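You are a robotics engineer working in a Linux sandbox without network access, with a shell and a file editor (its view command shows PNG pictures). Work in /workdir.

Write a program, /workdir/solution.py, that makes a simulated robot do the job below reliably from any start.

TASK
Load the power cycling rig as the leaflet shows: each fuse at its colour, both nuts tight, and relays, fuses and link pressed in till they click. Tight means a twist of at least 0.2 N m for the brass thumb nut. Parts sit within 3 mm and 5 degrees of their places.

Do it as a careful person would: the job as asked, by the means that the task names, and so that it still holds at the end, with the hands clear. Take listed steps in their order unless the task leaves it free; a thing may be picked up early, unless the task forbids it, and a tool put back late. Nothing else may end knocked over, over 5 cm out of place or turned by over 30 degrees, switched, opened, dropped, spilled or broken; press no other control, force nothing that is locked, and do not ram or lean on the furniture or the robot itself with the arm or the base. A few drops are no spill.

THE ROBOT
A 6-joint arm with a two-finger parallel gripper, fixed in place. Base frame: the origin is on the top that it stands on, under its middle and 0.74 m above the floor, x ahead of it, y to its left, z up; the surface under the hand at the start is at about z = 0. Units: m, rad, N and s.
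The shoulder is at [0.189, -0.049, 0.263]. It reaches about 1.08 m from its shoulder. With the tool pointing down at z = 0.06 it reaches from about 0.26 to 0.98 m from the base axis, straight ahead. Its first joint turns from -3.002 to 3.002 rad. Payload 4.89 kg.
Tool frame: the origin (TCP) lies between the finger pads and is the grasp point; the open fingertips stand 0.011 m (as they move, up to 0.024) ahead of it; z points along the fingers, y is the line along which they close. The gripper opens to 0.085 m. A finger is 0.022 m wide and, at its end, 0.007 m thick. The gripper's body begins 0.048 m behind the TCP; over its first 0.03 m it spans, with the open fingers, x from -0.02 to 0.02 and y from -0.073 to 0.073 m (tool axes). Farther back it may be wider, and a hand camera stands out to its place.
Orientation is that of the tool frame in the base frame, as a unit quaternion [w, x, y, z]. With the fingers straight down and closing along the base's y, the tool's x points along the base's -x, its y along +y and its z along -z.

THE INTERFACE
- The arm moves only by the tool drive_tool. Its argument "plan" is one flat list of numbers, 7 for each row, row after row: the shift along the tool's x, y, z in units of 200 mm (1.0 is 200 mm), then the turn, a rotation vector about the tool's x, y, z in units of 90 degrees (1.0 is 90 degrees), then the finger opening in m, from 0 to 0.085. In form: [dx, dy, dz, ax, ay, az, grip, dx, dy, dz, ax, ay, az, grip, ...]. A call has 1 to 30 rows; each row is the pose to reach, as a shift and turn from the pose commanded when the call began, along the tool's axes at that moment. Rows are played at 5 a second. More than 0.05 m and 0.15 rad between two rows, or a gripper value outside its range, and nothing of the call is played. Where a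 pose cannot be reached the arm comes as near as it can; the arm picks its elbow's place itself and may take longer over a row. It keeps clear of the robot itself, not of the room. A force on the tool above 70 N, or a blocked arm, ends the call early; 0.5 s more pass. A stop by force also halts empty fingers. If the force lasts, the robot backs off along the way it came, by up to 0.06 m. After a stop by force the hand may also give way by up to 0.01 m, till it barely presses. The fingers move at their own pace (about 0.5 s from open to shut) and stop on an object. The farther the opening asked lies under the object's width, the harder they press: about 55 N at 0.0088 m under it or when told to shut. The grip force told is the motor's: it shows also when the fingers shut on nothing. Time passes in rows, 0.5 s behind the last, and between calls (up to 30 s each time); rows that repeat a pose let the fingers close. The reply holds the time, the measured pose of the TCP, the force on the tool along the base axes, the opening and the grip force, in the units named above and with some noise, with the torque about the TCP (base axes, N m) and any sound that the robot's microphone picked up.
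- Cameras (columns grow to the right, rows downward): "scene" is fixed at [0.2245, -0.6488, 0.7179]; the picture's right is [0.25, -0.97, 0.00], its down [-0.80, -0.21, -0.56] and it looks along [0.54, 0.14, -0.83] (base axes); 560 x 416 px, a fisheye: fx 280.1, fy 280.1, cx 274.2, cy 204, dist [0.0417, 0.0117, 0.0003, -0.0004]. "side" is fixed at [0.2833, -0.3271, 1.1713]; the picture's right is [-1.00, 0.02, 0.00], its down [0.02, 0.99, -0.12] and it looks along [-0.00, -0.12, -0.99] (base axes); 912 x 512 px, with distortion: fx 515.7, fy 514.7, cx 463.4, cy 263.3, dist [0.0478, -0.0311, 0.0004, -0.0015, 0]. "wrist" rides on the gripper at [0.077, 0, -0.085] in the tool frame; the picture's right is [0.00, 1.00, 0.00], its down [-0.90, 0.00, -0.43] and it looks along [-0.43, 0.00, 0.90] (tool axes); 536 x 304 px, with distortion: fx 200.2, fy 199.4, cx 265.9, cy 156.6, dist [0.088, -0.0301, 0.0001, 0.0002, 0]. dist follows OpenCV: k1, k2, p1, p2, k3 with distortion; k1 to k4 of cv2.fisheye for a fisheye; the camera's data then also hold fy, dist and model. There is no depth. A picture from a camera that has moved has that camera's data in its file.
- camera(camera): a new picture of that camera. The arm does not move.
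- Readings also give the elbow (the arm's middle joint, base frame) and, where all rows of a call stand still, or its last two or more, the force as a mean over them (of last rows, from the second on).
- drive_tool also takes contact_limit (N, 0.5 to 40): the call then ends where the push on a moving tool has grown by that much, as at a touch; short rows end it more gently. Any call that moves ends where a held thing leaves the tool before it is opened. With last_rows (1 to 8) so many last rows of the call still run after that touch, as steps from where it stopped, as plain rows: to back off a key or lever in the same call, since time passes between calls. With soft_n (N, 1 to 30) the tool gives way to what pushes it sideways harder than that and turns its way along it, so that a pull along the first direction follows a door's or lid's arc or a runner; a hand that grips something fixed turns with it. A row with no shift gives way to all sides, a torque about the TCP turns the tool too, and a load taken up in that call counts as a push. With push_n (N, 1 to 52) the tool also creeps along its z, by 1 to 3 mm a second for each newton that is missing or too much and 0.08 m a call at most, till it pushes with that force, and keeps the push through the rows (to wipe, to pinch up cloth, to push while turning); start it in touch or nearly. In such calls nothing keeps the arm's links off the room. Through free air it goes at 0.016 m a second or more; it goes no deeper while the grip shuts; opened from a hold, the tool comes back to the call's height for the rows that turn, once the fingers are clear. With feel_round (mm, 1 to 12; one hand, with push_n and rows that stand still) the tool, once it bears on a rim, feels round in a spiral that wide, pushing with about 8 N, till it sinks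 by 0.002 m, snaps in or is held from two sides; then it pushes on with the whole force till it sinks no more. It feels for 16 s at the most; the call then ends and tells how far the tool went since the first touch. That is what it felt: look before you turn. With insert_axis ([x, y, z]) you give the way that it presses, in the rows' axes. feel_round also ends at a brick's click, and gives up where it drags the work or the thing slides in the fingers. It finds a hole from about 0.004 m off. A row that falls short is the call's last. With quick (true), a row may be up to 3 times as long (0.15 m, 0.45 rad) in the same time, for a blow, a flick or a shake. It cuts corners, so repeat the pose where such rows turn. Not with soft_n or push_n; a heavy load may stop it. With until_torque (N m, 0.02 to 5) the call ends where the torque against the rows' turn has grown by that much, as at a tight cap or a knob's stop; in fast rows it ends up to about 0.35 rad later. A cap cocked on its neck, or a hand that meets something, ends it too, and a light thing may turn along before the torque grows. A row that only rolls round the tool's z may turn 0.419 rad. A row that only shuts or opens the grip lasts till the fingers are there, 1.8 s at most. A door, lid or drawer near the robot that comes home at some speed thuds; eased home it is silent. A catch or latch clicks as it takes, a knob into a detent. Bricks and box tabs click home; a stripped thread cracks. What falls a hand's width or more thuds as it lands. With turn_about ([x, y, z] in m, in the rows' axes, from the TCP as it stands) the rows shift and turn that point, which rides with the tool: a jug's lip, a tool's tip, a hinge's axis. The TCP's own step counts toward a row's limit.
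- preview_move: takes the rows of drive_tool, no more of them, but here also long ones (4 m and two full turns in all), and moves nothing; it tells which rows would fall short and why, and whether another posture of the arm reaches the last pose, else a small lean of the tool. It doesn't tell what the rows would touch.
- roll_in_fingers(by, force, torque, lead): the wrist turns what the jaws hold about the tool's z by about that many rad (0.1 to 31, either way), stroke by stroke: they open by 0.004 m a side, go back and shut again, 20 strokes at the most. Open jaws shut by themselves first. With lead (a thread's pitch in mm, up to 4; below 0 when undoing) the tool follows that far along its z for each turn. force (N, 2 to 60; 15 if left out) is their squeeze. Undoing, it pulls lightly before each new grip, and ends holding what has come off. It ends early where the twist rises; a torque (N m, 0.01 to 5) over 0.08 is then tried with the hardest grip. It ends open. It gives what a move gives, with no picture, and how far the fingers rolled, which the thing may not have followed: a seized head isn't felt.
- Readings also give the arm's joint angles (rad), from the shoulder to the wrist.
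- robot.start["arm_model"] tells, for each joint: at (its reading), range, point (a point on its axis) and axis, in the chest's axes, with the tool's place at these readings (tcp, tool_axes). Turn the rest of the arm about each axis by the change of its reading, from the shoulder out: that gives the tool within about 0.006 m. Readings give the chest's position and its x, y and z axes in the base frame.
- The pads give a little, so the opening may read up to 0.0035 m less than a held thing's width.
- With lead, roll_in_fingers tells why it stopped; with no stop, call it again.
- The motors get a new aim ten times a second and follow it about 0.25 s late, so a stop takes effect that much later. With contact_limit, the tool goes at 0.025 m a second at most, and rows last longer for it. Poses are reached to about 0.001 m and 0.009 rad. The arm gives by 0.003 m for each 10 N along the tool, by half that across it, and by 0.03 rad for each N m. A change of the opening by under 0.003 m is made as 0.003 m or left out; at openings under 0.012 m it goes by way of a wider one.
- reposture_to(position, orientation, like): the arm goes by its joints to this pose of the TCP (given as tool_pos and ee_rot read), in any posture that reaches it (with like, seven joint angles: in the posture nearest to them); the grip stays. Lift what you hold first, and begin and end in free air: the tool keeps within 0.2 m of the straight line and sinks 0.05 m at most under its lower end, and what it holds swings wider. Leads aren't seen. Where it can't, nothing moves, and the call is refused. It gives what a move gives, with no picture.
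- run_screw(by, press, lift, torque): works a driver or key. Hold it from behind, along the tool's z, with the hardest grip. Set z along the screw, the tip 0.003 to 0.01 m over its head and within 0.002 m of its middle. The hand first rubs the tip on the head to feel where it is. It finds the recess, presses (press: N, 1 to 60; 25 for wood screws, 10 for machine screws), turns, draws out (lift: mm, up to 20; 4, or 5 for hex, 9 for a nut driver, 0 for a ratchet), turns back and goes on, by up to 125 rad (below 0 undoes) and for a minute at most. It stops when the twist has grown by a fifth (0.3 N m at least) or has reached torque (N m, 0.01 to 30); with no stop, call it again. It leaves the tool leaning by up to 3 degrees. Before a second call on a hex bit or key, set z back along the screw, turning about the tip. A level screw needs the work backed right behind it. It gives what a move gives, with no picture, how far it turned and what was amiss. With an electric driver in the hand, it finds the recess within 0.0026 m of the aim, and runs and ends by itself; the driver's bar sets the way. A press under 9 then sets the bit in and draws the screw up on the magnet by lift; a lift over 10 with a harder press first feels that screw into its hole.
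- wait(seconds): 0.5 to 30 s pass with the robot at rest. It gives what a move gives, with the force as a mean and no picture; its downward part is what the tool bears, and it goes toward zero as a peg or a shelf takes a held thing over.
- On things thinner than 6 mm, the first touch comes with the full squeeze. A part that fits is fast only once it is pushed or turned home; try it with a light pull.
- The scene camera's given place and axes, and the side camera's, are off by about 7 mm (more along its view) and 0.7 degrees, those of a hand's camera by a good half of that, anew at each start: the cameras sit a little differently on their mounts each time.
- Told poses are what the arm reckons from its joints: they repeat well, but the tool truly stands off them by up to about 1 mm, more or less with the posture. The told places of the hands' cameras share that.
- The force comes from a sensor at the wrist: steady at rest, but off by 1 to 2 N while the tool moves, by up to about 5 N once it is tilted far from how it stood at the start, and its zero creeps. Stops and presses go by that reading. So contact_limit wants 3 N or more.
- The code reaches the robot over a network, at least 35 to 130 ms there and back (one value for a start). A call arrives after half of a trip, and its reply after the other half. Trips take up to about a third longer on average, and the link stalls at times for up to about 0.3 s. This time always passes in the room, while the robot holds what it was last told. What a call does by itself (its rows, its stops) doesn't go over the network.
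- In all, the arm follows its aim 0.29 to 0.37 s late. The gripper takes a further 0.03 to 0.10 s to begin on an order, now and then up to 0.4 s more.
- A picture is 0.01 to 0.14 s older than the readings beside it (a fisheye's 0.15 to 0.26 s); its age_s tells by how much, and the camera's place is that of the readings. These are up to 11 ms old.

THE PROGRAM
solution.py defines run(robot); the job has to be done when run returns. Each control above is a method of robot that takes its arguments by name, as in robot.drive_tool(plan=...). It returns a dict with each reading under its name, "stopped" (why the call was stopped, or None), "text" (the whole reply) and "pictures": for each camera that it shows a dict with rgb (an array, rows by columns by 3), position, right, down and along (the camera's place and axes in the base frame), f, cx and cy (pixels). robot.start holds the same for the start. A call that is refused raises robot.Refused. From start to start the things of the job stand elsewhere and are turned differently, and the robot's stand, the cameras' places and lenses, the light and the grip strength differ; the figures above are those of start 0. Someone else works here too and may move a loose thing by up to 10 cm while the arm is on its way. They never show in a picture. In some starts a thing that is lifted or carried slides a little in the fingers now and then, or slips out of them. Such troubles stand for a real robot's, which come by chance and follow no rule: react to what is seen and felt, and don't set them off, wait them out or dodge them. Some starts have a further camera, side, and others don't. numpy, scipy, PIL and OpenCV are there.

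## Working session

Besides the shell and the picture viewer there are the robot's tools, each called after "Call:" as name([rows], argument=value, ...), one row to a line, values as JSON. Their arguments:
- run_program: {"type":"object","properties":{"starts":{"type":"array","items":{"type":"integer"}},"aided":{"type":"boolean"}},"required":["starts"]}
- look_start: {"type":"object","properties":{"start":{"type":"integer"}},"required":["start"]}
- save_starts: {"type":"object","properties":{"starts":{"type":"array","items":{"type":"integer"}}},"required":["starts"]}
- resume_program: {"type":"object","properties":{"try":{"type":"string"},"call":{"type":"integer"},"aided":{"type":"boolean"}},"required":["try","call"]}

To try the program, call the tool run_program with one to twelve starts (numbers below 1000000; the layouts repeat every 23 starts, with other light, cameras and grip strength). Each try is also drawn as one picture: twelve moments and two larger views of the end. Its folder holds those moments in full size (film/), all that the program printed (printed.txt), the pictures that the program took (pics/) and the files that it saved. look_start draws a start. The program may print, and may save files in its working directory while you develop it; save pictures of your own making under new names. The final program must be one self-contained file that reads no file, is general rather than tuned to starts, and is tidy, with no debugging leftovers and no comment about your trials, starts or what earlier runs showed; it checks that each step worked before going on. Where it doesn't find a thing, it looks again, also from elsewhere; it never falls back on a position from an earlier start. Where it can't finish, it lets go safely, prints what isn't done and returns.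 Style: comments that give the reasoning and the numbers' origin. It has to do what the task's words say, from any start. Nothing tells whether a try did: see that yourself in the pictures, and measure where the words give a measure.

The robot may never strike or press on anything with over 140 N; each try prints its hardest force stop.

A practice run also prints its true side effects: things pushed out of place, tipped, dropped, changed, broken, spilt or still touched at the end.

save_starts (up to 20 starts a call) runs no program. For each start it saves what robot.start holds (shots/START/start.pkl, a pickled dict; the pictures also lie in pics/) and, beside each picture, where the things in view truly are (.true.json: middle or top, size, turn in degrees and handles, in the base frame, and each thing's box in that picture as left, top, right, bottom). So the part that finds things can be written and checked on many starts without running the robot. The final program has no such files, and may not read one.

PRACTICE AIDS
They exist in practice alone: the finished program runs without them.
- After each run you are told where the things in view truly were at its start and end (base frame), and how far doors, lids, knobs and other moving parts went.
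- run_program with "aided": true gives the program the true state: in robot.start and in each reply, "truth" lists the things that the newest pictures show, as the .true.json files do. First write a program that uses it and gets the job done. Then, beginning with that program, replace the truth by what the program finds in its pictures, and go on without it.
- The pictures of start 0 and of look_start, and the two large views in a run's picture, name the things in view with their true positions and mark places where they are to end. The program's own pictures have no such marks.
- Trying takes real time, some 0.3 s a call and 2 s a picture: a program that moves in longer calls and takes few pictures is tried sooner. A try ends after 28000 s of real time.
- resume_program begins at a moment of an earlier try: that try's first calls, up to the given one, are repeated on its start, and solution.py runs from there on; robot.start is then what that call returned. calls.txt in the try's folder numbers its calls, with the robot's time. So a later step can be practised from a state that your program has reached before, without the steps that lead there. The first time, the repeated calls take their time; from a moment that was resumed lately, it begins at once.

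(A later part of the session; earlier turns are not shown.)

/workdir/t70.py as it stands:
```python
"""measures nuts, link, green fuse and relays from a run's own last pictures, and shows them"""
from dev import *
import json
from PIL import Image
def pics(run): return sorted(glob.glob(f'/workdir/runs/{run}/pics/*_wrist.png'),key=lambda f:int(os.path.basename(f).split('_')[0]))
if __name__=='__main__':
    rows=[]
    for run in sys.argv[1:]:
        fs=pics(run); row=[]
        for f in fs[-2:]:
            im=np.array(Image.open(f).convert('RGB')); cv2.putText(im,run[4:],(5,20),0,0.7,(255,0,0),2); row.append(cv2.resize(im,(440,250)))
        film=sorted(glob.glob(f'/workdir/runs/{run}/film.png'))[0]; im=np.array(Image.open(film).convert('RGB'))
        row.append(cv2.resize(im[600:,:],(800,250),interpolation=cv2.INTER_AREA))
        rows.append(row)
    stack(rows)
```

Call:
run_program(starts=[139,140,143,145,147,148,150,152,153,155,157,159])

```text
start 139: the program ran to its end; ended at 1749 s after 1296 calls; force stops 0; side effects: none; picture: runs/033_start139/film.png
truly, at the start (base frame, m): test module middle [0.505, -0.794, 0.015], turned -105.0 degrees; heat sink middle [0.538, -0.563, 0.019], turned 1.0 degrees; test module middle [0.377, -0.85, 0.015], turned -107.0 degrees; heat sink middle [0.524, -0.706, 0.019], turned -141.0 degrees; test module middle [0.358, -0.929, 0.013], turned -69.0 degrees; heat sink middle [0.456, -0.899, 0.019], turned -73.0 degrees; test module middle [0.339, -0.718, 0.015], turned -53.0 degrees; heat sink middle [0.537, -0.871, 0.019], turned -175.0 degrees; clamp bar middle [0.464, -0.54, 0.021], turned 90.0 degrees; plug-in relay middle [0.376, -0.361, 0.016], turned 179.0 degrees; orange fuse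 middle [0.525, -0.211, 0.012], turned 128.0 degrees; plug-in relay middle [0.447, -0.334, 0.016], turned -104.0 degrees; yellow fuse middle [0.55, -0.373, 0.01], turned 63.0 degrees; plug-in relay middle [0.472, -0.249, 0.016], turned 166.0 degrees; red fuse middle [0.502, -0.15, 0.01], turned 157.0 degrees; plug-in relay middle [0.408, -0.188, 0.016], turned 157.0 degrees
truly, at the end (base frame, m): test module middle [0.298, -0.568, 0.042], turned 90.0 degrees; heat sink middle [0.299, -0.456, 0.06], turned 90.0 degrees; test module middle [0.299, -0.513, 0.042], turned -90.0 degrees; heat sink middle [0.299, -0.625, 0.06], turned -90.0 degrees; test module middle [0.299, -0.456, 0.042], turned -90.0 degrees; heat sink middle [0.299, -0.569, 0.06], turned 90.0 degrees; test module middle [0.299, -0.625, 0.042], turned -90.0 degrees; heat sink middle [0.299, -0.512, 0.06], turned 90.0 degrees; clamp bar middle [0.299, -0.539, 0.076], turned 90.0 degrees; plug-in relay middle [0.376, -0.361, 0.016], turned 179.0 degrees; orange fuse middle [0.525, -0.211, 0.012], turned 128.0 degrees; plug-in relay middle [0.447, -0.334, 0.016], turned -104.0 degrees; yellow fuse middle [0.55, -0.373, 0.01], turned 64.0 degrees; plug-in relay middle [0.472, -0.249, 0.016], turned 166.0 degrees; red fuse middle [0.502, -0.149, 0.008], turned 156.0 degrees; plug-in relay middle [0.408, -0.188, 0.016], turned 157.0 degrees
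Setback: there is no part in the fingers.
Setback: no part was found for the clamp bar.
Setback: the clamp bar isn't where it was.
Setback: no part was found for the clamp bar.
Setback: the clamp bar isn't where it was.
Setback: no part was found for the clamp bar.
Setback: no part was found for the clamp bar.
Setback: the clamp bar isn't in its place.
Setback: channel 1's heat sink isn't in its place.
Setback: no part was found for channel 1's heat sink.
Setback: no part was found for channel 1's heat sink.
Setback: no part was found for channel 1's heat sink.
Setback: no part was found for channel 1's heat sink.
Setback: no part was found for channel 1's heat sink.
Setback: no part was found for channel 1's heat sink.
Not done: channel 1's heat sink, channel 2's heat sink, channel 3's heat sink, channel 4's heat sink, the clamp bar, nut 1, nut 2, channel 1's relay, channel 2's relay, channel 3's relay, channel 4's relay, channel 1's orange fuse, channel 2's yellow fuse, channel 3's red fuse, channel 4's green fuse, the link, tightening the nuts.

start 140: the program ran to its end; ended at 1683 s after 1159 calls; force stops 0; side effects: none; picture: runs/033_start140/film.png
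truly, at the start (base frame, m): test module middle [0.449, -0.682, 0.012], turned 88.0 degrees; heat sink middle [0.435, -0.74, 0.019], turned -94.0 degrees; test module middle [0.419, -0.446, 0.015], turned 180.0 degrees; heat sink middle [0.257, -0.743, 0.019], turned 19.0 degrees; test module middle [0.356, -0.809, 0.015], turned 76.0 degrees; heat sink middle [0.274, -0.822, 0.019], turned -87.0 degrees; test module middle [0.318, -0.728, 0.015], turned -162.0 degrees; heat sink middle [0.434, -0.861, 0.019], turned -175.0 degrees; clamp bar middle [0.364, -0.49, 0.021], turned 90.0 degrees; plug-in relay middle [0.345, -0.312, 0.026], turned 90.0 degrees; orange fuse middle [0.402, -0.198, 0.026], turned 90.0 degrees; plug-in relay middle [0.289, -0.239, 0.016], turned 176.0 degrees; yellow fuse middle [0.406, -0.36, 0.013], turned -163.0 degrees; plug-in relay middle [0.289, -0.172, 0.016], turned -178.0 degrees; red fuse middle [0.402, -0.141, 0.026], turned 90.0 degrees; plug-in relay middle [0.264, -0.139, 0.016], turned -86.0 degrees
truly, at the end (base frame, m): test module middle [0.199, -0.574, 0.043], turned 90.0 degrees; heat sink middle [0.198, -0.574, 0.061], turned -90.0 degrees; test module middle [0.199, -0.406, 0.043], turned -90.0 degrees; heat sink middle [0.199, -0.462, 0.061], turned 90.0 degrees; test module middle [0.199, -0.461, 0.043], turned 90.0 degrees; heat sink middle [0.198, -0.518, 0.061], turned -90.0 degrees; test module middle [0.198, -0.518, 0.043], turned -90.0 degrees; heat sink middle [0.199, -0.405, 0.06], turned -90.0 degrees; clamp bar middle [0.198, -0.489, 0.077], turned 90.0 degrees; plug-in relay middle [0.251, -0.574, 0.05], turned -90.0 degrees; orange fuse middle [0.295, -0.574, 0.05], turned -91.0 degrees; plug-in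 relay middle [0.251, -0.406, 0.05], turned -91.0 degrees; yellow fuse middle [0.295, -0.518, 0.05], turned -91.0 degrees; plug-in relay middle [0.251, -0.462, 0.05], turned -90.0 degrees; red fuse middle [0.295, -0.461, 0.05], turned -90.0 degrees; plug-in relay middle [0.251, -0.518, 0.05], turned -91.0 degrees
Setback: there is no part in the fingers.
Setback: the module isn't where it was.
Setback: there is no part in the fingers.
The rig is loaded.

start 143: the program ran to its end; ended at 1657 s after 1043 calls; force stops 1, the hardest at 70 N; side effects: none; picture: runs/033_start143/film.png
truly, at the start (base frame, m): test module middle [0.344, -0.879, 0.015], turned -66.0 degrees; heat sink middle [0.367, -0.792, 0.019], turned -114.0 degrees; test module middle [0.376, -0.725, 0.015], turned -88.0 degrees; heat sink middle [0.432, -0.775, 0.019], turned 180.0 degrees; test module middle [0.478, -0.861, 0.015], turned -126.0 degrees; heat sink middle [0.509, -0.741, 0.019], turned 63.0 degrees; test module middle [0.549, -0.918, 0.013], turned 167.0 degrees; heat sink middle [0.426, -0.926, 0.018], turned -97.0 degrees; clamp bar middle [0.464, -0.54, 0.021], turned 90.0 degrees; plug-in relay middle [0.407, -0.372, 0.016], turned -118.0 degrees; orange fuse middle [0.531, -0.222, 0.012], turned 73.0 degrees; plug-in relay middle [0.395, -0.275, 0.016], turned -121.0 degrees; yellow fuse middle [0.525, -0.355, 0.012], turned -2.0 degrees; plug-in relay middle [0.445, -0.248, 0.026], turned 90.0 degrees; red fuse middle [0.527, -0.157, 0.012], turned 134.0 degrees; plug-in relay middle [0.381, -0.147, 0.012], turned 118.0 degrees
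truly, at the end (base frame, m): test module middle [0.299, -0.57, 0.043], turned -90.0 degrees; heat sink middle [0.298, -0.627, 0.061], turned 89.0 degrees; test module middle [0.298, -0.626, 0.043], turned -91.0 degrees; heat sink middle [0.299, -0.515, 0.061], turned 89.0 degrees; test module middle [0.299, -0.515, 0.043], turned 90.0 degrees; heat sink middle [0.298, -0.57, 0.061], turned 90.0 degrees; test module middle [0.3, -0.459, 0.043], turned 90.0 degrees; heat sink middle [0.3, -0.459, 0.06], turned 90.0 degrees; clamp bar middle [0.298, -0.542, 0.077], turned -91.0 degrees; plug-in relay middle [0.351, -0.459, 0.05], turned -90.0 degrees; orange fuse middle [0.394, -0.628, 0.05], turned -91.0 degrees; plug-in relay middle [0.351, -0.515, 0.05], turned -90.0 degrees; yellow fuse middle [0.395, -0.571, 0.05], turned -90.0 degrees; plug-in relay middle [0.35, -0.627, 0.05], turned 90.0 degrees; red fuse middle [0.395, -0.515, 0.05], turned -90.0 degrees; plug-in relay middle [0.351, -0.571, 0.05], turned -91.0 degrees
Setback: the hand met something.
The rig is loaded.

start 145: the program ran to its end; ended at 1493 s after 923 calls; force stops 0; side effects: none; picture: runs/033_start145/film.png
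truly, at the start (base frame, m): test module middle [0.238, -0.731, 0.015], turned -143.0 degrees; heat sink middle [0.403, -0.732, 0.019], turned 53.0 degrees; test module middle [0.241, -0.632, 0.015], turned -15.0 degrees; heat sink middle [0.414, -0.539, 0.019], turned 36.0 degrees; test module middle [0.278, -0.562, 0.015], turned -8.0 degrees; heat sink middle [0.307, -0.659, 0.019], turned 91.0 degrees; test module middle [0.334, -0.784, 0.011], turned -6.0 degrees; heat sink middle [0.373, -0.603, 0.019], turned -165.0 degrees; clamp bar middle [0.364, -0.39, 0.021], turned 90.0 degrees; plug-in relay middle [0.282, -0.193, 0.016], turned 159.0 degrees; orange fuse middle [0.452, -0.078, 0.009], turned 32.0 degrees; plug-in relay middle [0.345, -0.155, 0.026], turned 90.0 degrees; yellow fuse middle [0.423, -0.201, 0.013], turned -176.0 degrees; plug-in relay middle [0.373, -0.109, 0.016], turned -80.0 degrees; red fuse middle [0.402, -0.041, 0.026], turned 90.0 degrees; plug-in relay middle [0.267, -0.019, 0.016], turned -4.0 degrees
truly, at the end (base frame, m): test module middle [0.199, -0.362, 0.043], turned -90.0 degrees; heat sink middle [0.199, -0.306, 0.061], turned -90.0 degrees; test module middle [0.199, -0.474, 0.043], turned -90.0 degrees; heat sink middle [0.199, -0.362, 0.06], turned 89.0 degrees; test module middle [0.199, -0.417, 0.043], turned 90.0 degrees; heat sink middle [0.199, -0.474, 0.06], turned 90.0 degrees; test module middle [0.199, -0.306, 0.043], turned 90.0 degrees; heat sink middle [0.199, -0.418, 0.06], turned -90.0 degrees; clamp bar middle [0.199, -0.39, 0.076], turned 90.0 degrees; plug-in relay middle [0.251, -0.362, 0.05], turned -90.0 degrees; orange fuse middle [0.295, -0.473, 0.05], turned -91.0 degrees; plug-in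 relay middle [0.251, -0.474, 0.05], turned 90.0 degrees; yellow fuse middle [0.295, -0.418, 0.05], turned -91.0 degrees; plug-in relay middle [0.252, -0.306, 0.05], turned -91.0 degrees; red fuse middle [0.295, -0.362, 0.05], turned 90.0 degrees; plug-in relay middle [0.251, -0.417, 0.05], turned -90.0 degrees
The rig is loaded.

start 147: the program ran to its end; ended at 1358 s after 815 calls; force stops 0; side effects: none; picture: runs/033_start147/film.png
truly, at the start (base frame, m): test module middle [0.317, -0.669, 0.015], turned -163.0 degrees; heat sink middle [0.361, -0.761, 0.019], turned 67.0 degrees; test module middle [0.384, -0.66, 0.015], turned -137.0 degrees; heat sink middle [0.385, -0.827, 0.017], turned 138.0 degrees; test module middle [0.42, -0.731, 0.015], turned -114.0 degrees; heat sink middle [0.453, -0.625, 0.019], turned -122.0 degrees; test module middle [0.475, -0.7, 0.015], turned 59.0 degrees; heat sink middle [0.285, -0.747, 0.019], turned 52.0 degrees; clamp bar middle [0.414, -0.44, 0.021], turned 90.0 degrees; plug-in relay middle [0.329, -0.244, 0.016], turned 166.0 degrees; orange fuse middle [0.452, -0.148, 0.026], turned 90.0 degrees; plug-in relay middle [0.372, -0.199, 0.016], turned -7.0 degrees; yellow fuse middle [0.461, -0.34, 0.013], turned 123.0 degrees; plug-in relay middle [0.344, -0.158, 0.016], turned 33.0 degrees; red fuse middle [0.452, -0.091, 0.026], turned 90.0 degrees; plug-in relay middle [0.337, -0.081, 0.016], turned -24.0 degrees
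truly, at the end (base frame, m): test module middle [0.249, -0.468, 0.043], turned -90.0 degrees; heat sink middle [0.248, -0.524, 0.061], turned 90.0 degrees; test module middle [0.249, -0.524, 0.043], turned 90.0 degrees; heat sink middle [0.25, -0.356, 0.061], turned -91.0 degrees; test module middle [0.249, -0.356, 0.043], turned -91.0 degrees; heat sink middle [0.249, -0.412, 0.061], turned -90.0 degrees; test module middle [0.249, -0.412, 0.043], turned -90.0 degrees; heat sink middle [0.249, -0.468, 0.061], turned 90.0 degrees; clamp bar middle [0.249, -0.44, 0.076], turned 90.0 degrees; plug-in relay middle [0.301, -0.523, 0.05], turned -91.0 degrees; orange fuse middle [0.345, -0.524, 0.05], turned 90.0 degrees; plug-in relay middle [0.301, -0.411, 0.05], turned -91.0 degrees; yellow fuse middle [0.345, -0.468, 0.05], turned -90.0 degrees; plug-in relay middle [0.301, -0.356, 0.05], turned -90.0 degrees; red fuse middle [0.345, -0.412, 0.05], turned -90.0 degrees; plug-in relay middle [0.301, -0.468, 0.05], turned -89.0 degrees
The rig is loaded.

start 148: the program ran to its end; ended at 1506 s after 942 calls; force stops 0; side effects: none; picture: runs/033_start148/film.png
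truly, at the start (base frame, m): test module middle [0.186, -0.901, 0.015], turned 126.0 degrees; heat sink middle [0.326, -0.714, 0.019], turned 66.0 degrees; test module middle [0.397, -0.748, 0.013], turned -147.0 degrees; heat sink middle [0.271, -0.732, 0.019], turned 14.0 degrees; test module middle [0.183, -0.754, 0.015], turned -180.0 degrees; heat sink middle [0.273, -0.8, 0.019], turned -45.0 degrees; test module middle [0.397, -0.934, 0.011], turned -174.0 degrees; heat sink middle [0.388, -0.848, 0.019], turned -55.0 degrees; clamp bar middle [0.314, -0.54, 0.021], turned 90.0 degrees; plug-in relay middle [0.295, -0.362, 0.026], turned 90.0 degrees; orange fuse middle [0.332, -0.217, 0.013], turned 112.0 degrees; plug-in relay middle [0.254, -0.341, 0.016], turned 165.0 degrees; yellow fuse middle [0.381, -0.396, 0.013], turned 154.0 degrees; plug-in relay middle [0.218, -0.275, 0.016], turned -86.0 degrees; red fuse middle [0.313, -0.156, 0.011], turned -132.0 degrees; plug-in relay middle [0.23, -0.182, 0.016], turned -156.0 degrees
truly, at the end (base frame, m): test module middle [0.149, -0.567, 0.043], turned -90.0 degrees; heat sink middle [0.149, -0.623, 0.061], turned -91.0 degrees; test module middle [0.149, -0.511, 0.043], turned 90.0 degrees; heat sink middle [0.149, -0.567, 0.061], turned -90.0 degrees; test module middle [0.149, -0.623, 0.043], turned 90.0 degrees; heat sink middle [0.149, -0.511, 0.061], turned 90.0 degrees; test module middle [0.149, -0.456, 0.043], turned 90.0 degrees; heat sink middle [0.15, -0.456, 0.061], turned -90.0 degrees; clamp bar middle [0.148, -0.539, 0.077], turned 90.0 degrees; plug-in relay middle [0.201, -0.623, 0.05], turned 90.0 degrees; orange fuse middle [0.245, -0.623, 0.05], turned -90.0 degrees;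 plug-in relay middle [0.201, -0.567, 0.05], turned -91.0 degrees; yellow fuse middle [0.245, -0.568, 0.05], turned -91.0 degrees; plug-in relay middle [0.201, -0.511, 0.05], turned -90.0 degrees; red fuse middle [0.245, -0.511, 0.05], turned -91.0 degrees; plug-in relay middle [0.202, -0.456, 0.05], turned -90.0 degrees
The rig is loaded.

start 150: the program ran to its end; ended at 1912 s after 1416 calls; force stops 0; side effects: none; picture: runs/033_start150/film.png
truly, at the start (base frame, m): test module middle [0.453, -0.668, 0.012], turned -33.0 degrees; heat sink middle [0.315, -0.668, 0.019], turned 69.0 degrees; test module middle [0.425, -0.751, 0.015], turned -8.0 degrees; heat sink middle [0.255, -0.759, 0.019], turned -180.0 degrees; test module middle [0.363, -0.777, 0.015], turned -14.0 degrees; heat sink middle [0.266, -0.711, 0.019], turned 82.0 degrees; test module middle [0.264, -0.878, 0.013], turned -109.0 degrees; heat sink middle [0.448, -0.834, 0.017], turned 132.0 degrees; clamp bar middle [0.364, -0.49, 0.021], turned 90.0 degrees; plug-in relay middle [0.262, -0.311, 0.016], turned 15.0 degrees; orange fuse middle [0.402, -0.198, 0.026], turned 90.0 degrees; plug-in relay middle [0.345, -0.255, 0.026], turned 90.0 degrees; yellow fuse middle [0.406, -0.368, 0.013], turned -135.0 degrees; plug-in relay middle [0.314, -0.196, 0.016], turned 90.0 degrees; red fuse middle [0.428, -0.118, 0.013], turned -120.0 degrees; plug-in relay middle [0.266, -0.155, 0.016], turned 109.0 degrees
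truly, at the end (base frame, m): test module middle [0.2, -0.461, 0.043], turned 89.0 degrees; heat sink middle [0.199, -0.573, 0.06], turned 90.0 degrees; test module middle [0.199, -0.517, 0.043], turned 90.0 degrees; heat sink middle [0.2, -0.405, 0.061], turned 90.0 degrees; test module middle [0.199, -0.573, 0.043], turned 89.0 degrees; heat sink middle [0.2, -0.517, 0.06], turned 89.0 degrees; test module middle [0.2, -0.406, 0.043], turned 89.0 degrees; heat sink middle [0.2, -0.461, 0.061], turned -91.0 degrees; clamp bar middle [0.199, -0.489, 0.076], turned 89.0 degrees; plug-in relay middle [0.252, -0.461, 0.05], turned -91.0 degrees; orange fuse middle [0.295, -0.574, 0.05], turned -91.0 degrees; plug-in relay middle [0.251, -0.573, 0.05], turned 89.0 degrees; yellow fuse middle [0.296, -0.518, 0.05], turned -90.0 degrees; plug-in relay middle [0.252, -0.517, 0.05], turned -90.0 degrees; red fuse middle [0.296, -0.462, 0.05], turned -90.0 degrees; plug-in relay middle [0.253, -0.406, 0.05], turned 89.0 degrees
Setback: there is no part in the fingers.
Setback: there is no part in the fingers.
Setback: moving the green fuse about doesn't help.
The rig is loaded.

start 152: the program ran to its end; ended at 1563 s after 1043 calls; force stops 0; side effects: none; picture: runs/033_start152/film.png
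truly, at the start (base frame, m): test module middle [0.473, -0.85, 0.015], turned -1.0 degrees; heat sink middle [0.432, -0.718, 0.019], turned -180.0 degrees; test module middle [0.55, -0.677, 0.011], turned 90.0 degrees; heat sink middle [0.468, -0.91, 0.019], turned 70.0 degrees; test module middle [0.36, -0.806, 0.015], turned -165.0 degrees; heat sink middle [0.343, -0.741, 0.019], turned 57.0 degrees; test module middle [0.538, -0.846, 0.015], turned -107.0 degrees; heat sink middle [0.341, -0.915, 0.019], turned -168.0 degrees; clamp bar middle [0.463, -0.54, 0.021], turned 90.0 degrees; plug-in relay middle [0.444, -0.362, 0.026], turned 90.0 degrees; orange fuse middle [0.48, -0.253, 0.012], turned 177.0 degrees; plug-in relay middle [0.444, -0.305, 0.026], turned 90.0 degrees; yellow fuse middle [0.479, -0.386, 0.012], turned 139.0 degrees; plug-in relay middle [0.396, -0.241, 0.016], turned 102.0 degrees; red fuse middle [0.48, -0.151, 0.009], turned -43.0 degrees; plug-in relay middle [0.418, -0.144, 0.008], turned -81.0 degrees
truly, at the end (base frame, m): test module middle [0.298, -0.512, 0.043], turned -90.0 degrees; heat sink middle [0.299, -0.624, 0.06], turned -90.0 degrees; test module middle [0.299, -0.567, 0.043], turned 90.0 degrees; heat sink middle [0.298, -0.456, 0.06], turned -90.0 degrees; test module middle [0.298, -0.624, 0.043], turned 90.0 degrees; heat sink middle [0.298, -0.568, 0.06], turned 90.0 degrees; test module middle [0.299, -0.456, 0.043], turned 90.0 degrees; heat sink middle [0.299, -0.512, 0.06], turned 90.0 degrees; clamp bar middle [0.298, -0.54, 0.076], turned 90.0 degrees; plug-in relay middle [0.35, -0.624, 0.05], turned 90.0 degrees; orange fuse middle [0.394, -0.624, 0.05], turned 89.0 degrees; plug-in relay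 middle [0.35, -0.568, 0.05], turned 90.0 degrees; yellow fuse middle [0.395, -0.568, 0.05], turned -89.0 degrees; plug-in relay middle [0.351, -0.511, 0.05], turned -90.0 degrees; red fuse middle [0.395, -0.512, 0.05], turned -89.0 degrees; plug-in relay middle [0.351, -0.456, 0.05], turned -90.0 degrees
Setback: there is no part in the fingers.
The rig is loaded.

start 153: the program ran to its end; ended at 1516 s after 938 calls; force stops 0; side effects: none; picture: runs/033_start153/film.png
truly, at the start (base frame, m): test module middle [0.193, -0.815, 0.015], turned 139.0 degrees; heat sink middle [0.367, -0.375, 0.019], turned 64.0 degrees; test module middle [0.296, -0.777, 0.015], turned -42.0 degrees; heat sink middle [0.213, -0.665, 0.019], turned 74.0 degrees; test module middle [0.198, -0.715, 0.015], turned 2.0 degrees; heat sink middle [0.365, -0.54, 0.019], turned 27.0 degrees; test module middle [0.402, -0.783, 0.012], turned -71.0 degrees; heat sink middle [0.278, -0.865, 0.019], turned -67.0 degrees; clamp bar middle [0.314, -0.49, 0.021], turned 90.0 degrees; plug-in relay middle [0.22, -0.311, 0.016], turned -39.0 degrees; orange fuse middle [0.377, -0.196, 0.013], turned -97.0 degrees; plug-in relay middle [0.255, -0.262, 0.016], turned -109.0 degrees; yellow fuse middle [0.352, -0.312, 0.026], turned 90.0 degrees; plug-in relay middle [0.253, -0.209, 0.016], turned -177.0 degrees; red fuse middle [0.351, -0.103, 0.008], turned -179.0 degrees; plug-in relay middle [0.226, -0.099, 0.012], turned -84.0 degrees
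truly, at the end (base frame, m): test module middle [0.149, -0.517, 0.043], turned -90.0 degrees; heat sink middle [0.149, -0.573, 0.061], turned 89.0 degrees; test module middle [0.149, -0.573, 0.043], turned -90.0 degrees; heat sink middle [0.149, -0.517, 0.061], turned 89.0 degrees; test module middle [0.15, -0.46, 0.043], turned -91.0 degrees; heat sink middle [0.15, -0.461, 0.061], turned -90.0 degrees; test module middle [0.15, -0.405, 0.043], turned -90.0 degrees; heat sink middle [0.15, -0.405, 0.061], turned -91.0 degrees; clamp bar middle [0.149, -0.489, 0.077], turned 89.0 degrees; plug-in relay middle [0.202, -0.517, 0.05], turned -92.0 degrees; orange fuse middle [0.245, -0.574, 0.05], turned -90.0 degrees; plug-in relay middle [0.202, -0.461, 0.05], turned -91.0 degrees; yellow fuse middle [0.246, -0.517, 0.05], turned 90.0 degrees; plug-in relay middle [0.203, -0.405, 0.05], turned -91.0 degrees; red fuse middle [0.246, -0.462, 0.05], turned -90.0 degrees; plug-in relay middle [0.201, -0.573, 0.05], turned -91.0 degrees
The rig is loaded.

start 155: the program ran to its end; ended at 1772 s after 1046 calls; force stops 0; side effects: none; picture: runs/033_start155/film.png
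truly, at the start (base frame, m): test module middle [0.341, -0.761, 0.015], turned 93.0 degrees; heat sink middle [0.266, -0.711, 0.019], turned 9.0 degrees; test module middle [0.342, -0.671, 0.015], turned 93.0 degrees; heat sink middle [0.233, -0.797, 0.019], turned 29.0 degrees; test module middle [0.245, -0.865, 0.015], turned -14.0 degrees; heat sink middle [0.29, -0.771, 0.019], turned 105.0 degrees; test module middle [0.452, -0.792, 0.012], turned 24.0 degrees; heat sink middle [0.332, -0.839, 0.019], turned 180.0 degrees; clamp bar middle [0.364, -0.49, 0.021], turned 90.0 degrees; plug-in relay middle [0.345, -0.312, 0.026], turned 90.0 degrees; orange fuse middle [0.402, -0.198, 0.026], turned 90.0 degrees; plug-in relay middle [0.267, -0.243, 0.016], turned 91.0 degrees; yellow fuse middle [0.427, -0.355, 0.013], turned 53.0 degrees; plug-in relay middle [0.296, -0.196, 0.016], turned -42.0 degrees; red fuse middle [0.371, -0.141, 0.013], turned 12.0 degrees; plug-in relay middle [0.263, -0.13, 0.016], turned 148.0 degrees
truly, at the end (base frame, m): test module middle [0.2, -0.573, 0.043], turned 89.0 degrees; heat sink middle [0.199, -0.573, 0.061], turned -91.0 degrees; test module middle [0.2, -0.517, 0.043], turned -90.0 degrees; heat sink middle [0.2, -0.461, 0.061], turned 90.0 degrees; test module middle [0.2, -0.461, 0.043], turned 90.0 degrees; heat sink middle [0.199, -0.517, 0.061], turned 90.0 degrees; test module middle [0.2, -0.405, 0.043], turned 90.0 degrees; heat sink middle [0.2, -0.405, 0.061], turned -91.0 degrees; clamp bar middle [0.199, -0.488, 0.077], turned 90.0 degrees; plug-in relay middle [0.252, -0.462, 0.05], turned 90.0 degrees; orange fuse middle [0.295, -0.573, 0.05], turned 89.0 degrees; plug-in relay middle [0.251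, -0.573, 0.05], turned -90.0 degrees; yellow fuse middle [0.296, -0.518, 0.051], turned -90.0 degrees; plug-in relay middle [0.252, -0.517, 0.05], turned -90.0 degrees; red fuse middle [0.296, -0.461, 0.05], turned -92.0 degrees; plug-in relay middle [0.253, -0.405, 0.05], turned -91.0 degrees
Setback: there is no part in the fingers.
Setback: the relay isn't where it was.
The rig is loaded.

start 157: the program ran to its end; ended at 1758 s after 1185 calls; force stops 0; side effects: none; picture: runs/033_start157/film.png
truly, at the start (base frame, m): test module middle [0.299, -0.817, 0.015], turned 2.0 degrees; heat sink middle [0.381, -0.749, 0.019], turned -71.0 degrees; test module middle [0.438, -0.747, 0.015], turned -20.0 degrees; heat sink middle [0.32, -0.931, 0.016], turned 86.0 degrees; test module middle [0.495, -0.85, 0.014], turned 70.0 degrees; heat sink middle [0.358, -0.857, 0.019], turned 104.0 degrees; test module middle [0.463, -0.926, 0.013], turned -93.0 degrees; heat sink middle [0.3, -0.734, 0.019], turned 166.0 degrees; clamp bar middle [0.414, -0.54, 0.021], turned 90.0 degrees; plug-in relay middle [0.395, -0.362, 0.026], turned 90.0 degrees; orange fuse middle [0.452, -0.248, 0.026], turned 90.0 degrees; plug-in relay middle [0.342, -0.343, 0.016], turned 174.0 degrees; yellow fuse middle [0.428, -0.362, 0.013], turned -79.0 degrees; plug-in relay middle [0.31, -0.271, 0.016], turned -72.0 degrees; red fuse middle [0.492, -0.224, 0.012], turned 63.0 degrees; plug-in relay middle [0.395, -0.191, 0.026], turned 90.0 degrees
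truly, at the end (base frame, m): test module middle [0.25, -0.567, 0.043], turned -90.0 degrees; heat sink middle [0.249, -0.624, 0.061], turned -91.0 degrees; test module middle [0.249, -0.623, 0.043], turned 90.0 degrees; heat sink middle [0.25, -0.456, 0.061], turned -91.0 degrees; test module middle [0.249, -0.455, 0.043], turned -91.0 degrees; heat sink middle [0.249, -0.512, 0.061], turned 90.0 degrees; test module middle [0.25, -0.512, 0.043], turned 90.0 degrees; heat sink middle [0.249, -0.568, 0.061], turned -90.0 degrees; clamp bar middle [0.249, -0.539, 0.076], turned 90.0 degrees; plug-in relay middle [0.301, -0.623, 0.05], turned 90.0 degrees; orange fuse middle [0.345, -0.624, 0.05], turned 90.0 degrees; plug-in relay middle [0.302, -0.511, 0.05], turned -90.0 degrees; yellow fuse middle [0.345, -0.568, 0.05], turned -89.0 degrees; plug-in relay middle [0.302, -0.456, 0.05], turned -90.0 degrees; red fuse middle [0.345, -0.512, 0.05], turned -92.0 degrees; plug-in relay middle [0.301, -0.567, 0.05], turned -90.0 degrees
Setback: there is no part in the fingers.
Setback: there is no part in the fingers.
Setback: there is no part in the fingers.
The rig is loaded.

start 159: the program ran to its end; ended at 1411 s after 901 calls; force stops 0; side effects: none; picture: runs/033_start159/film.png
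truly, at the start (base frame, m): test module middle [0.486, -0.676, 0.015], turned -94.0 degrees; heat sink middle [0.29, -0.844, 0.019], turned 104.0 degrees; test module middle [0.288, -0.714, 0.015], turned -2.0 degrees; heat sink middle [0.395, -0.734, 0.019], turned 131.0 degrees; test module middle [0.452, -0.832, 0.015], turned 180.0 degrees; heat sink middle [0.378, -0.856, 0.019], turned 64.0 degrees; test module middle [0.476, -0.927, 0.013], turned 146.0 degrees; heat sink middle [0.305, -0.783, 0.019], turned -8.0 degrees; clamp bar middle [0.414, -0.54, 0.021], turned 90.0 degrees; plug-in relay middle [0.395, -0.362, 0.026], turned 90.0 degrees; orange fuse middle [0.475, -0.238, 0.013], turned 9.0 degrees; plug-in relay middle [0.432, -0.317, 0.016], turned -10.0 degrees; yellow fuse middle [0.452, -0.362, 0.026], turned 90.0 degrees; plug-in relay middle [0.336, -0.232, 0.016], turned -154.0 degrees; red fuse middle [0.452, -0.191, 0.026], turned 90.0 degrees; plug-in relay middle [0.343, -0.165, 0.016], turned 61.0 degrees
truly, at the end (base frame, m): test module middle [0.249, -0.624, 0.043], turned 91.0 degrees; heat sink middle [0.249, -0.568, 0.061], turned 90.0 degrees; test module middle [0.249, -0.568, 0.043], turned 90.0 degrees; heat sink middle [0.249, -0.624, 0.061], turned -90.0 degrees; test module middle [0.249, -0.512, 0.043], turned 90.0 degrees; heat sink middle [0.249, -0.456, 0.06], turned 90.0 degrees; test module middle [0.25, -0.456, 0.042], turned -90.0 degrees; heat sink middle [0.249, -0.512, 0.06], turned -90.0 degrees; clamp bar middle [0.249, -0.54, 0.076], turned 90.0 degrees; plug-in relay middle [0.301, -0.624, 0.05], turned -90.0 degrees; orange fuse middle [0.345, -0.624, 0.05], turned -90.0 degrees; plug-in relay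 middle [0.301, -0.512, 0.05], turned -89.0 degrees; yellow fuse middle [0.345, -0.569, 0.05], turned -90.0 degrees; plug-in relay middle [0.301, -0.456, 0.05], turned -91.0 degrees; red fuse middle [0.345, -0.512, 0.05], turned 89.0 degrees; plug-in relay middle [0.301, -0.568, 0.05], turned -91.0 degrees
The rig is loaded.
```

View /workdir/runs/033_start139/film.png

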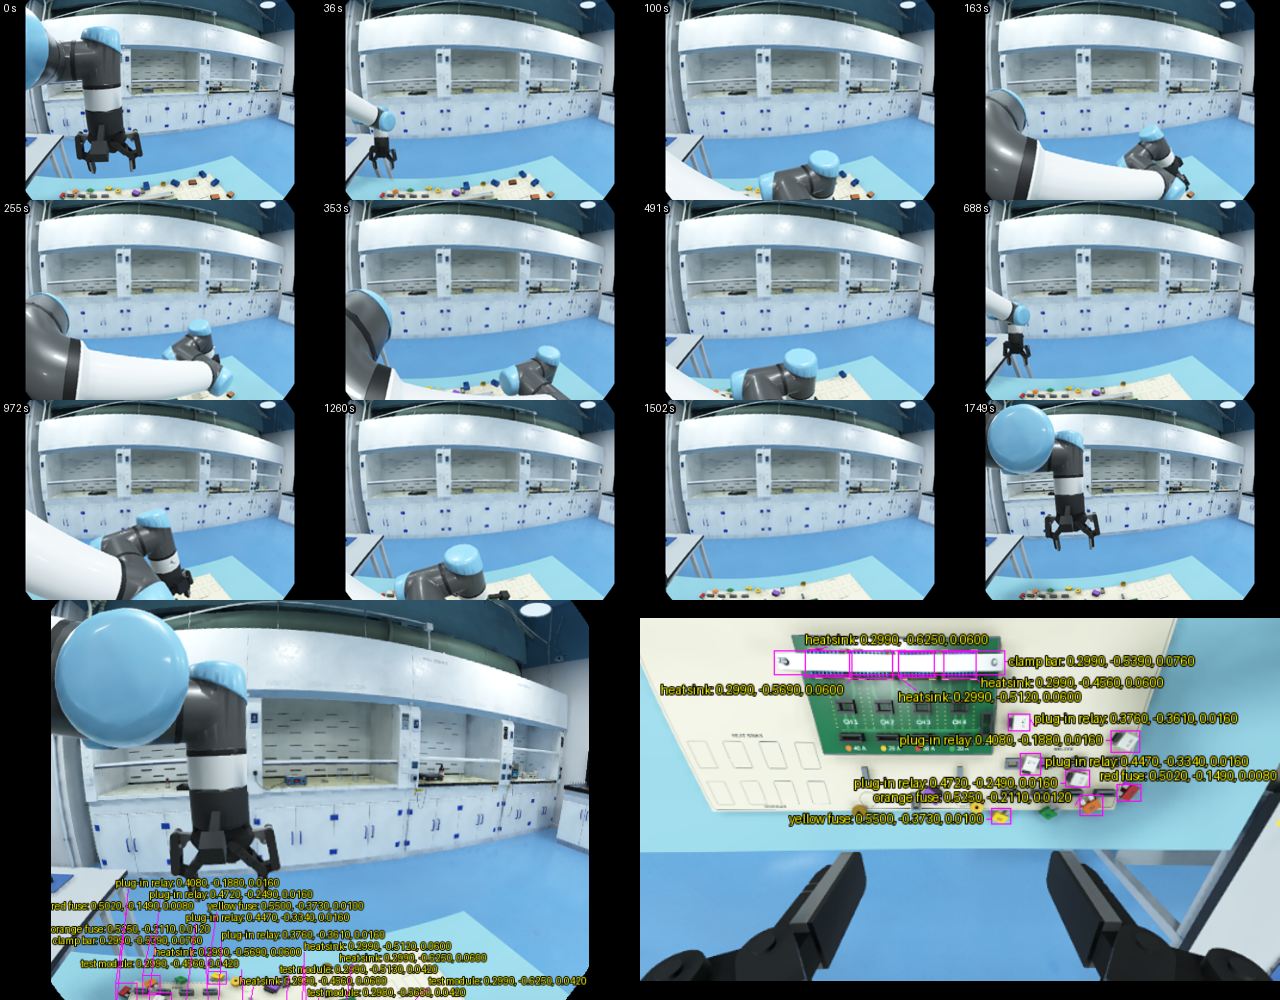

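```bash
cd /workdir; cat t71.py; cat t62.py; cat mont.py; ls runs/033_start139/pics | head -4; ls runs/033_start139/pics | wc -l
```

```text
"""RUN:call ... pictures by call number (camera calls)"""
from t70 import *
from t62 import calls
def pic_at(run,call):
    cams=[c[0] for c in calls(run) if c[2]=='camera']; return pics(run)[1+cams.index(call)]
def view_at(run,call,cam,opening=0.085):
    f=pic_at(run,call); j=json.load(open(f[:-4]+'.json')); j['rgb']=np.array(Image.open(f).convert('RGB'))
    T=pose(j['position'],axes_of(j))@inverse(cam.told); return View(cam,j,T[:3,3],opening)
if __name__=='__main__':
    rows=[[]]
    for a in sys.argv[1:]:
        run,lo,hi=a.split(':'); C=calls(run)
        print(run,' '.join('%d:%.1f%s'%(c[0],c[1],c[2][0]) for c in C if int(lo)<=c[0]<=int(hi)))
        for c in C:
            if c[2]=='camera' and int(lo)<=c[0]<=int(hi):
                f=pic_at(run,c[0]); j=json.load(open(f[:-4]+'.json')); T=pose(j['position'],axes_of(j))@inverse(CAMERA); im=np.array(Image.open(f).convert('RGB')); cv2.putText(im,'%s %d'%(run[4:],c[0]),(5,20),0,0.7,(255,0,0),2)
                print('  ',c[0],T[:3,3].round(3),'z',T[:3,2].round(2),'y',T[:3,1].round(2),'lean',round(lean_of(T)/DEG))
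                if len(rows[-1])==3: rows.append([])
                rows[-1].append(im)
    stack(rows)
"""surveys in a run without notes: from the call pattern"""
import sys,json,os,numpy as np
from PIL import Image
def calls(run): return [(int(l.split()[0]),float(l.split()[1]),l.split()[3]) for l in open(f'/workdir/runs/{run}/calls.txt')]
def surveys(run):
    C=calls(run); s=''.join(c[2][0] if c[2]!='camera' else 'C' for c in C); import re
    return [(C[m.start()][0],C[m.end()-1][0]) for m in re.finditer(r'(p+d+C){13,}',s)],s
if __name__=='__main__':
    for r in sys.argv[1:]:
        sv,s=surveys(r); print(r,sv)
        for a,b in sv[1:]: print('   ',a,s[max(a-45,0):a])
import sys,pickle,numpy as np,cv2
def mont(ims,cols,out='v/a.png',scale=1,labels=None):
    ims=[cv2.resize(i,None,fx=scale,fy=scale,interpolation=cv2.INTER_CUBIC) if scale!=1 else i.copy() for i in ims]
    for k,i in enumerate(ims): cv2.putText(i,str(labels[k] if labels is not None else k),(4,20),0,0.7,(255,0,0),2)
    while len(ims)%cols: ims.append(np.zeros_like(ims[0]))
    cv2.imwrite(out,np.vstack([np.hstack(ims[r:r+cols]) for r in range(0,len(ims),cols)])[:,:,::-1])
if __name__=='__main__':
    S=pickle.load(open(sys.argv[1],'rb')); idx=eval(sys.argv[2])
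    mont([list(S[i]['pictures'].values())[0]['rgb'] for i in idx],int(sys.argv[3]),scale=float(sys.argv[4]) if len(sys.argv)>4 else 1,labels=list(idx))
000_scene.json
000_scene.png
000_side.json
000_side.png
724
```

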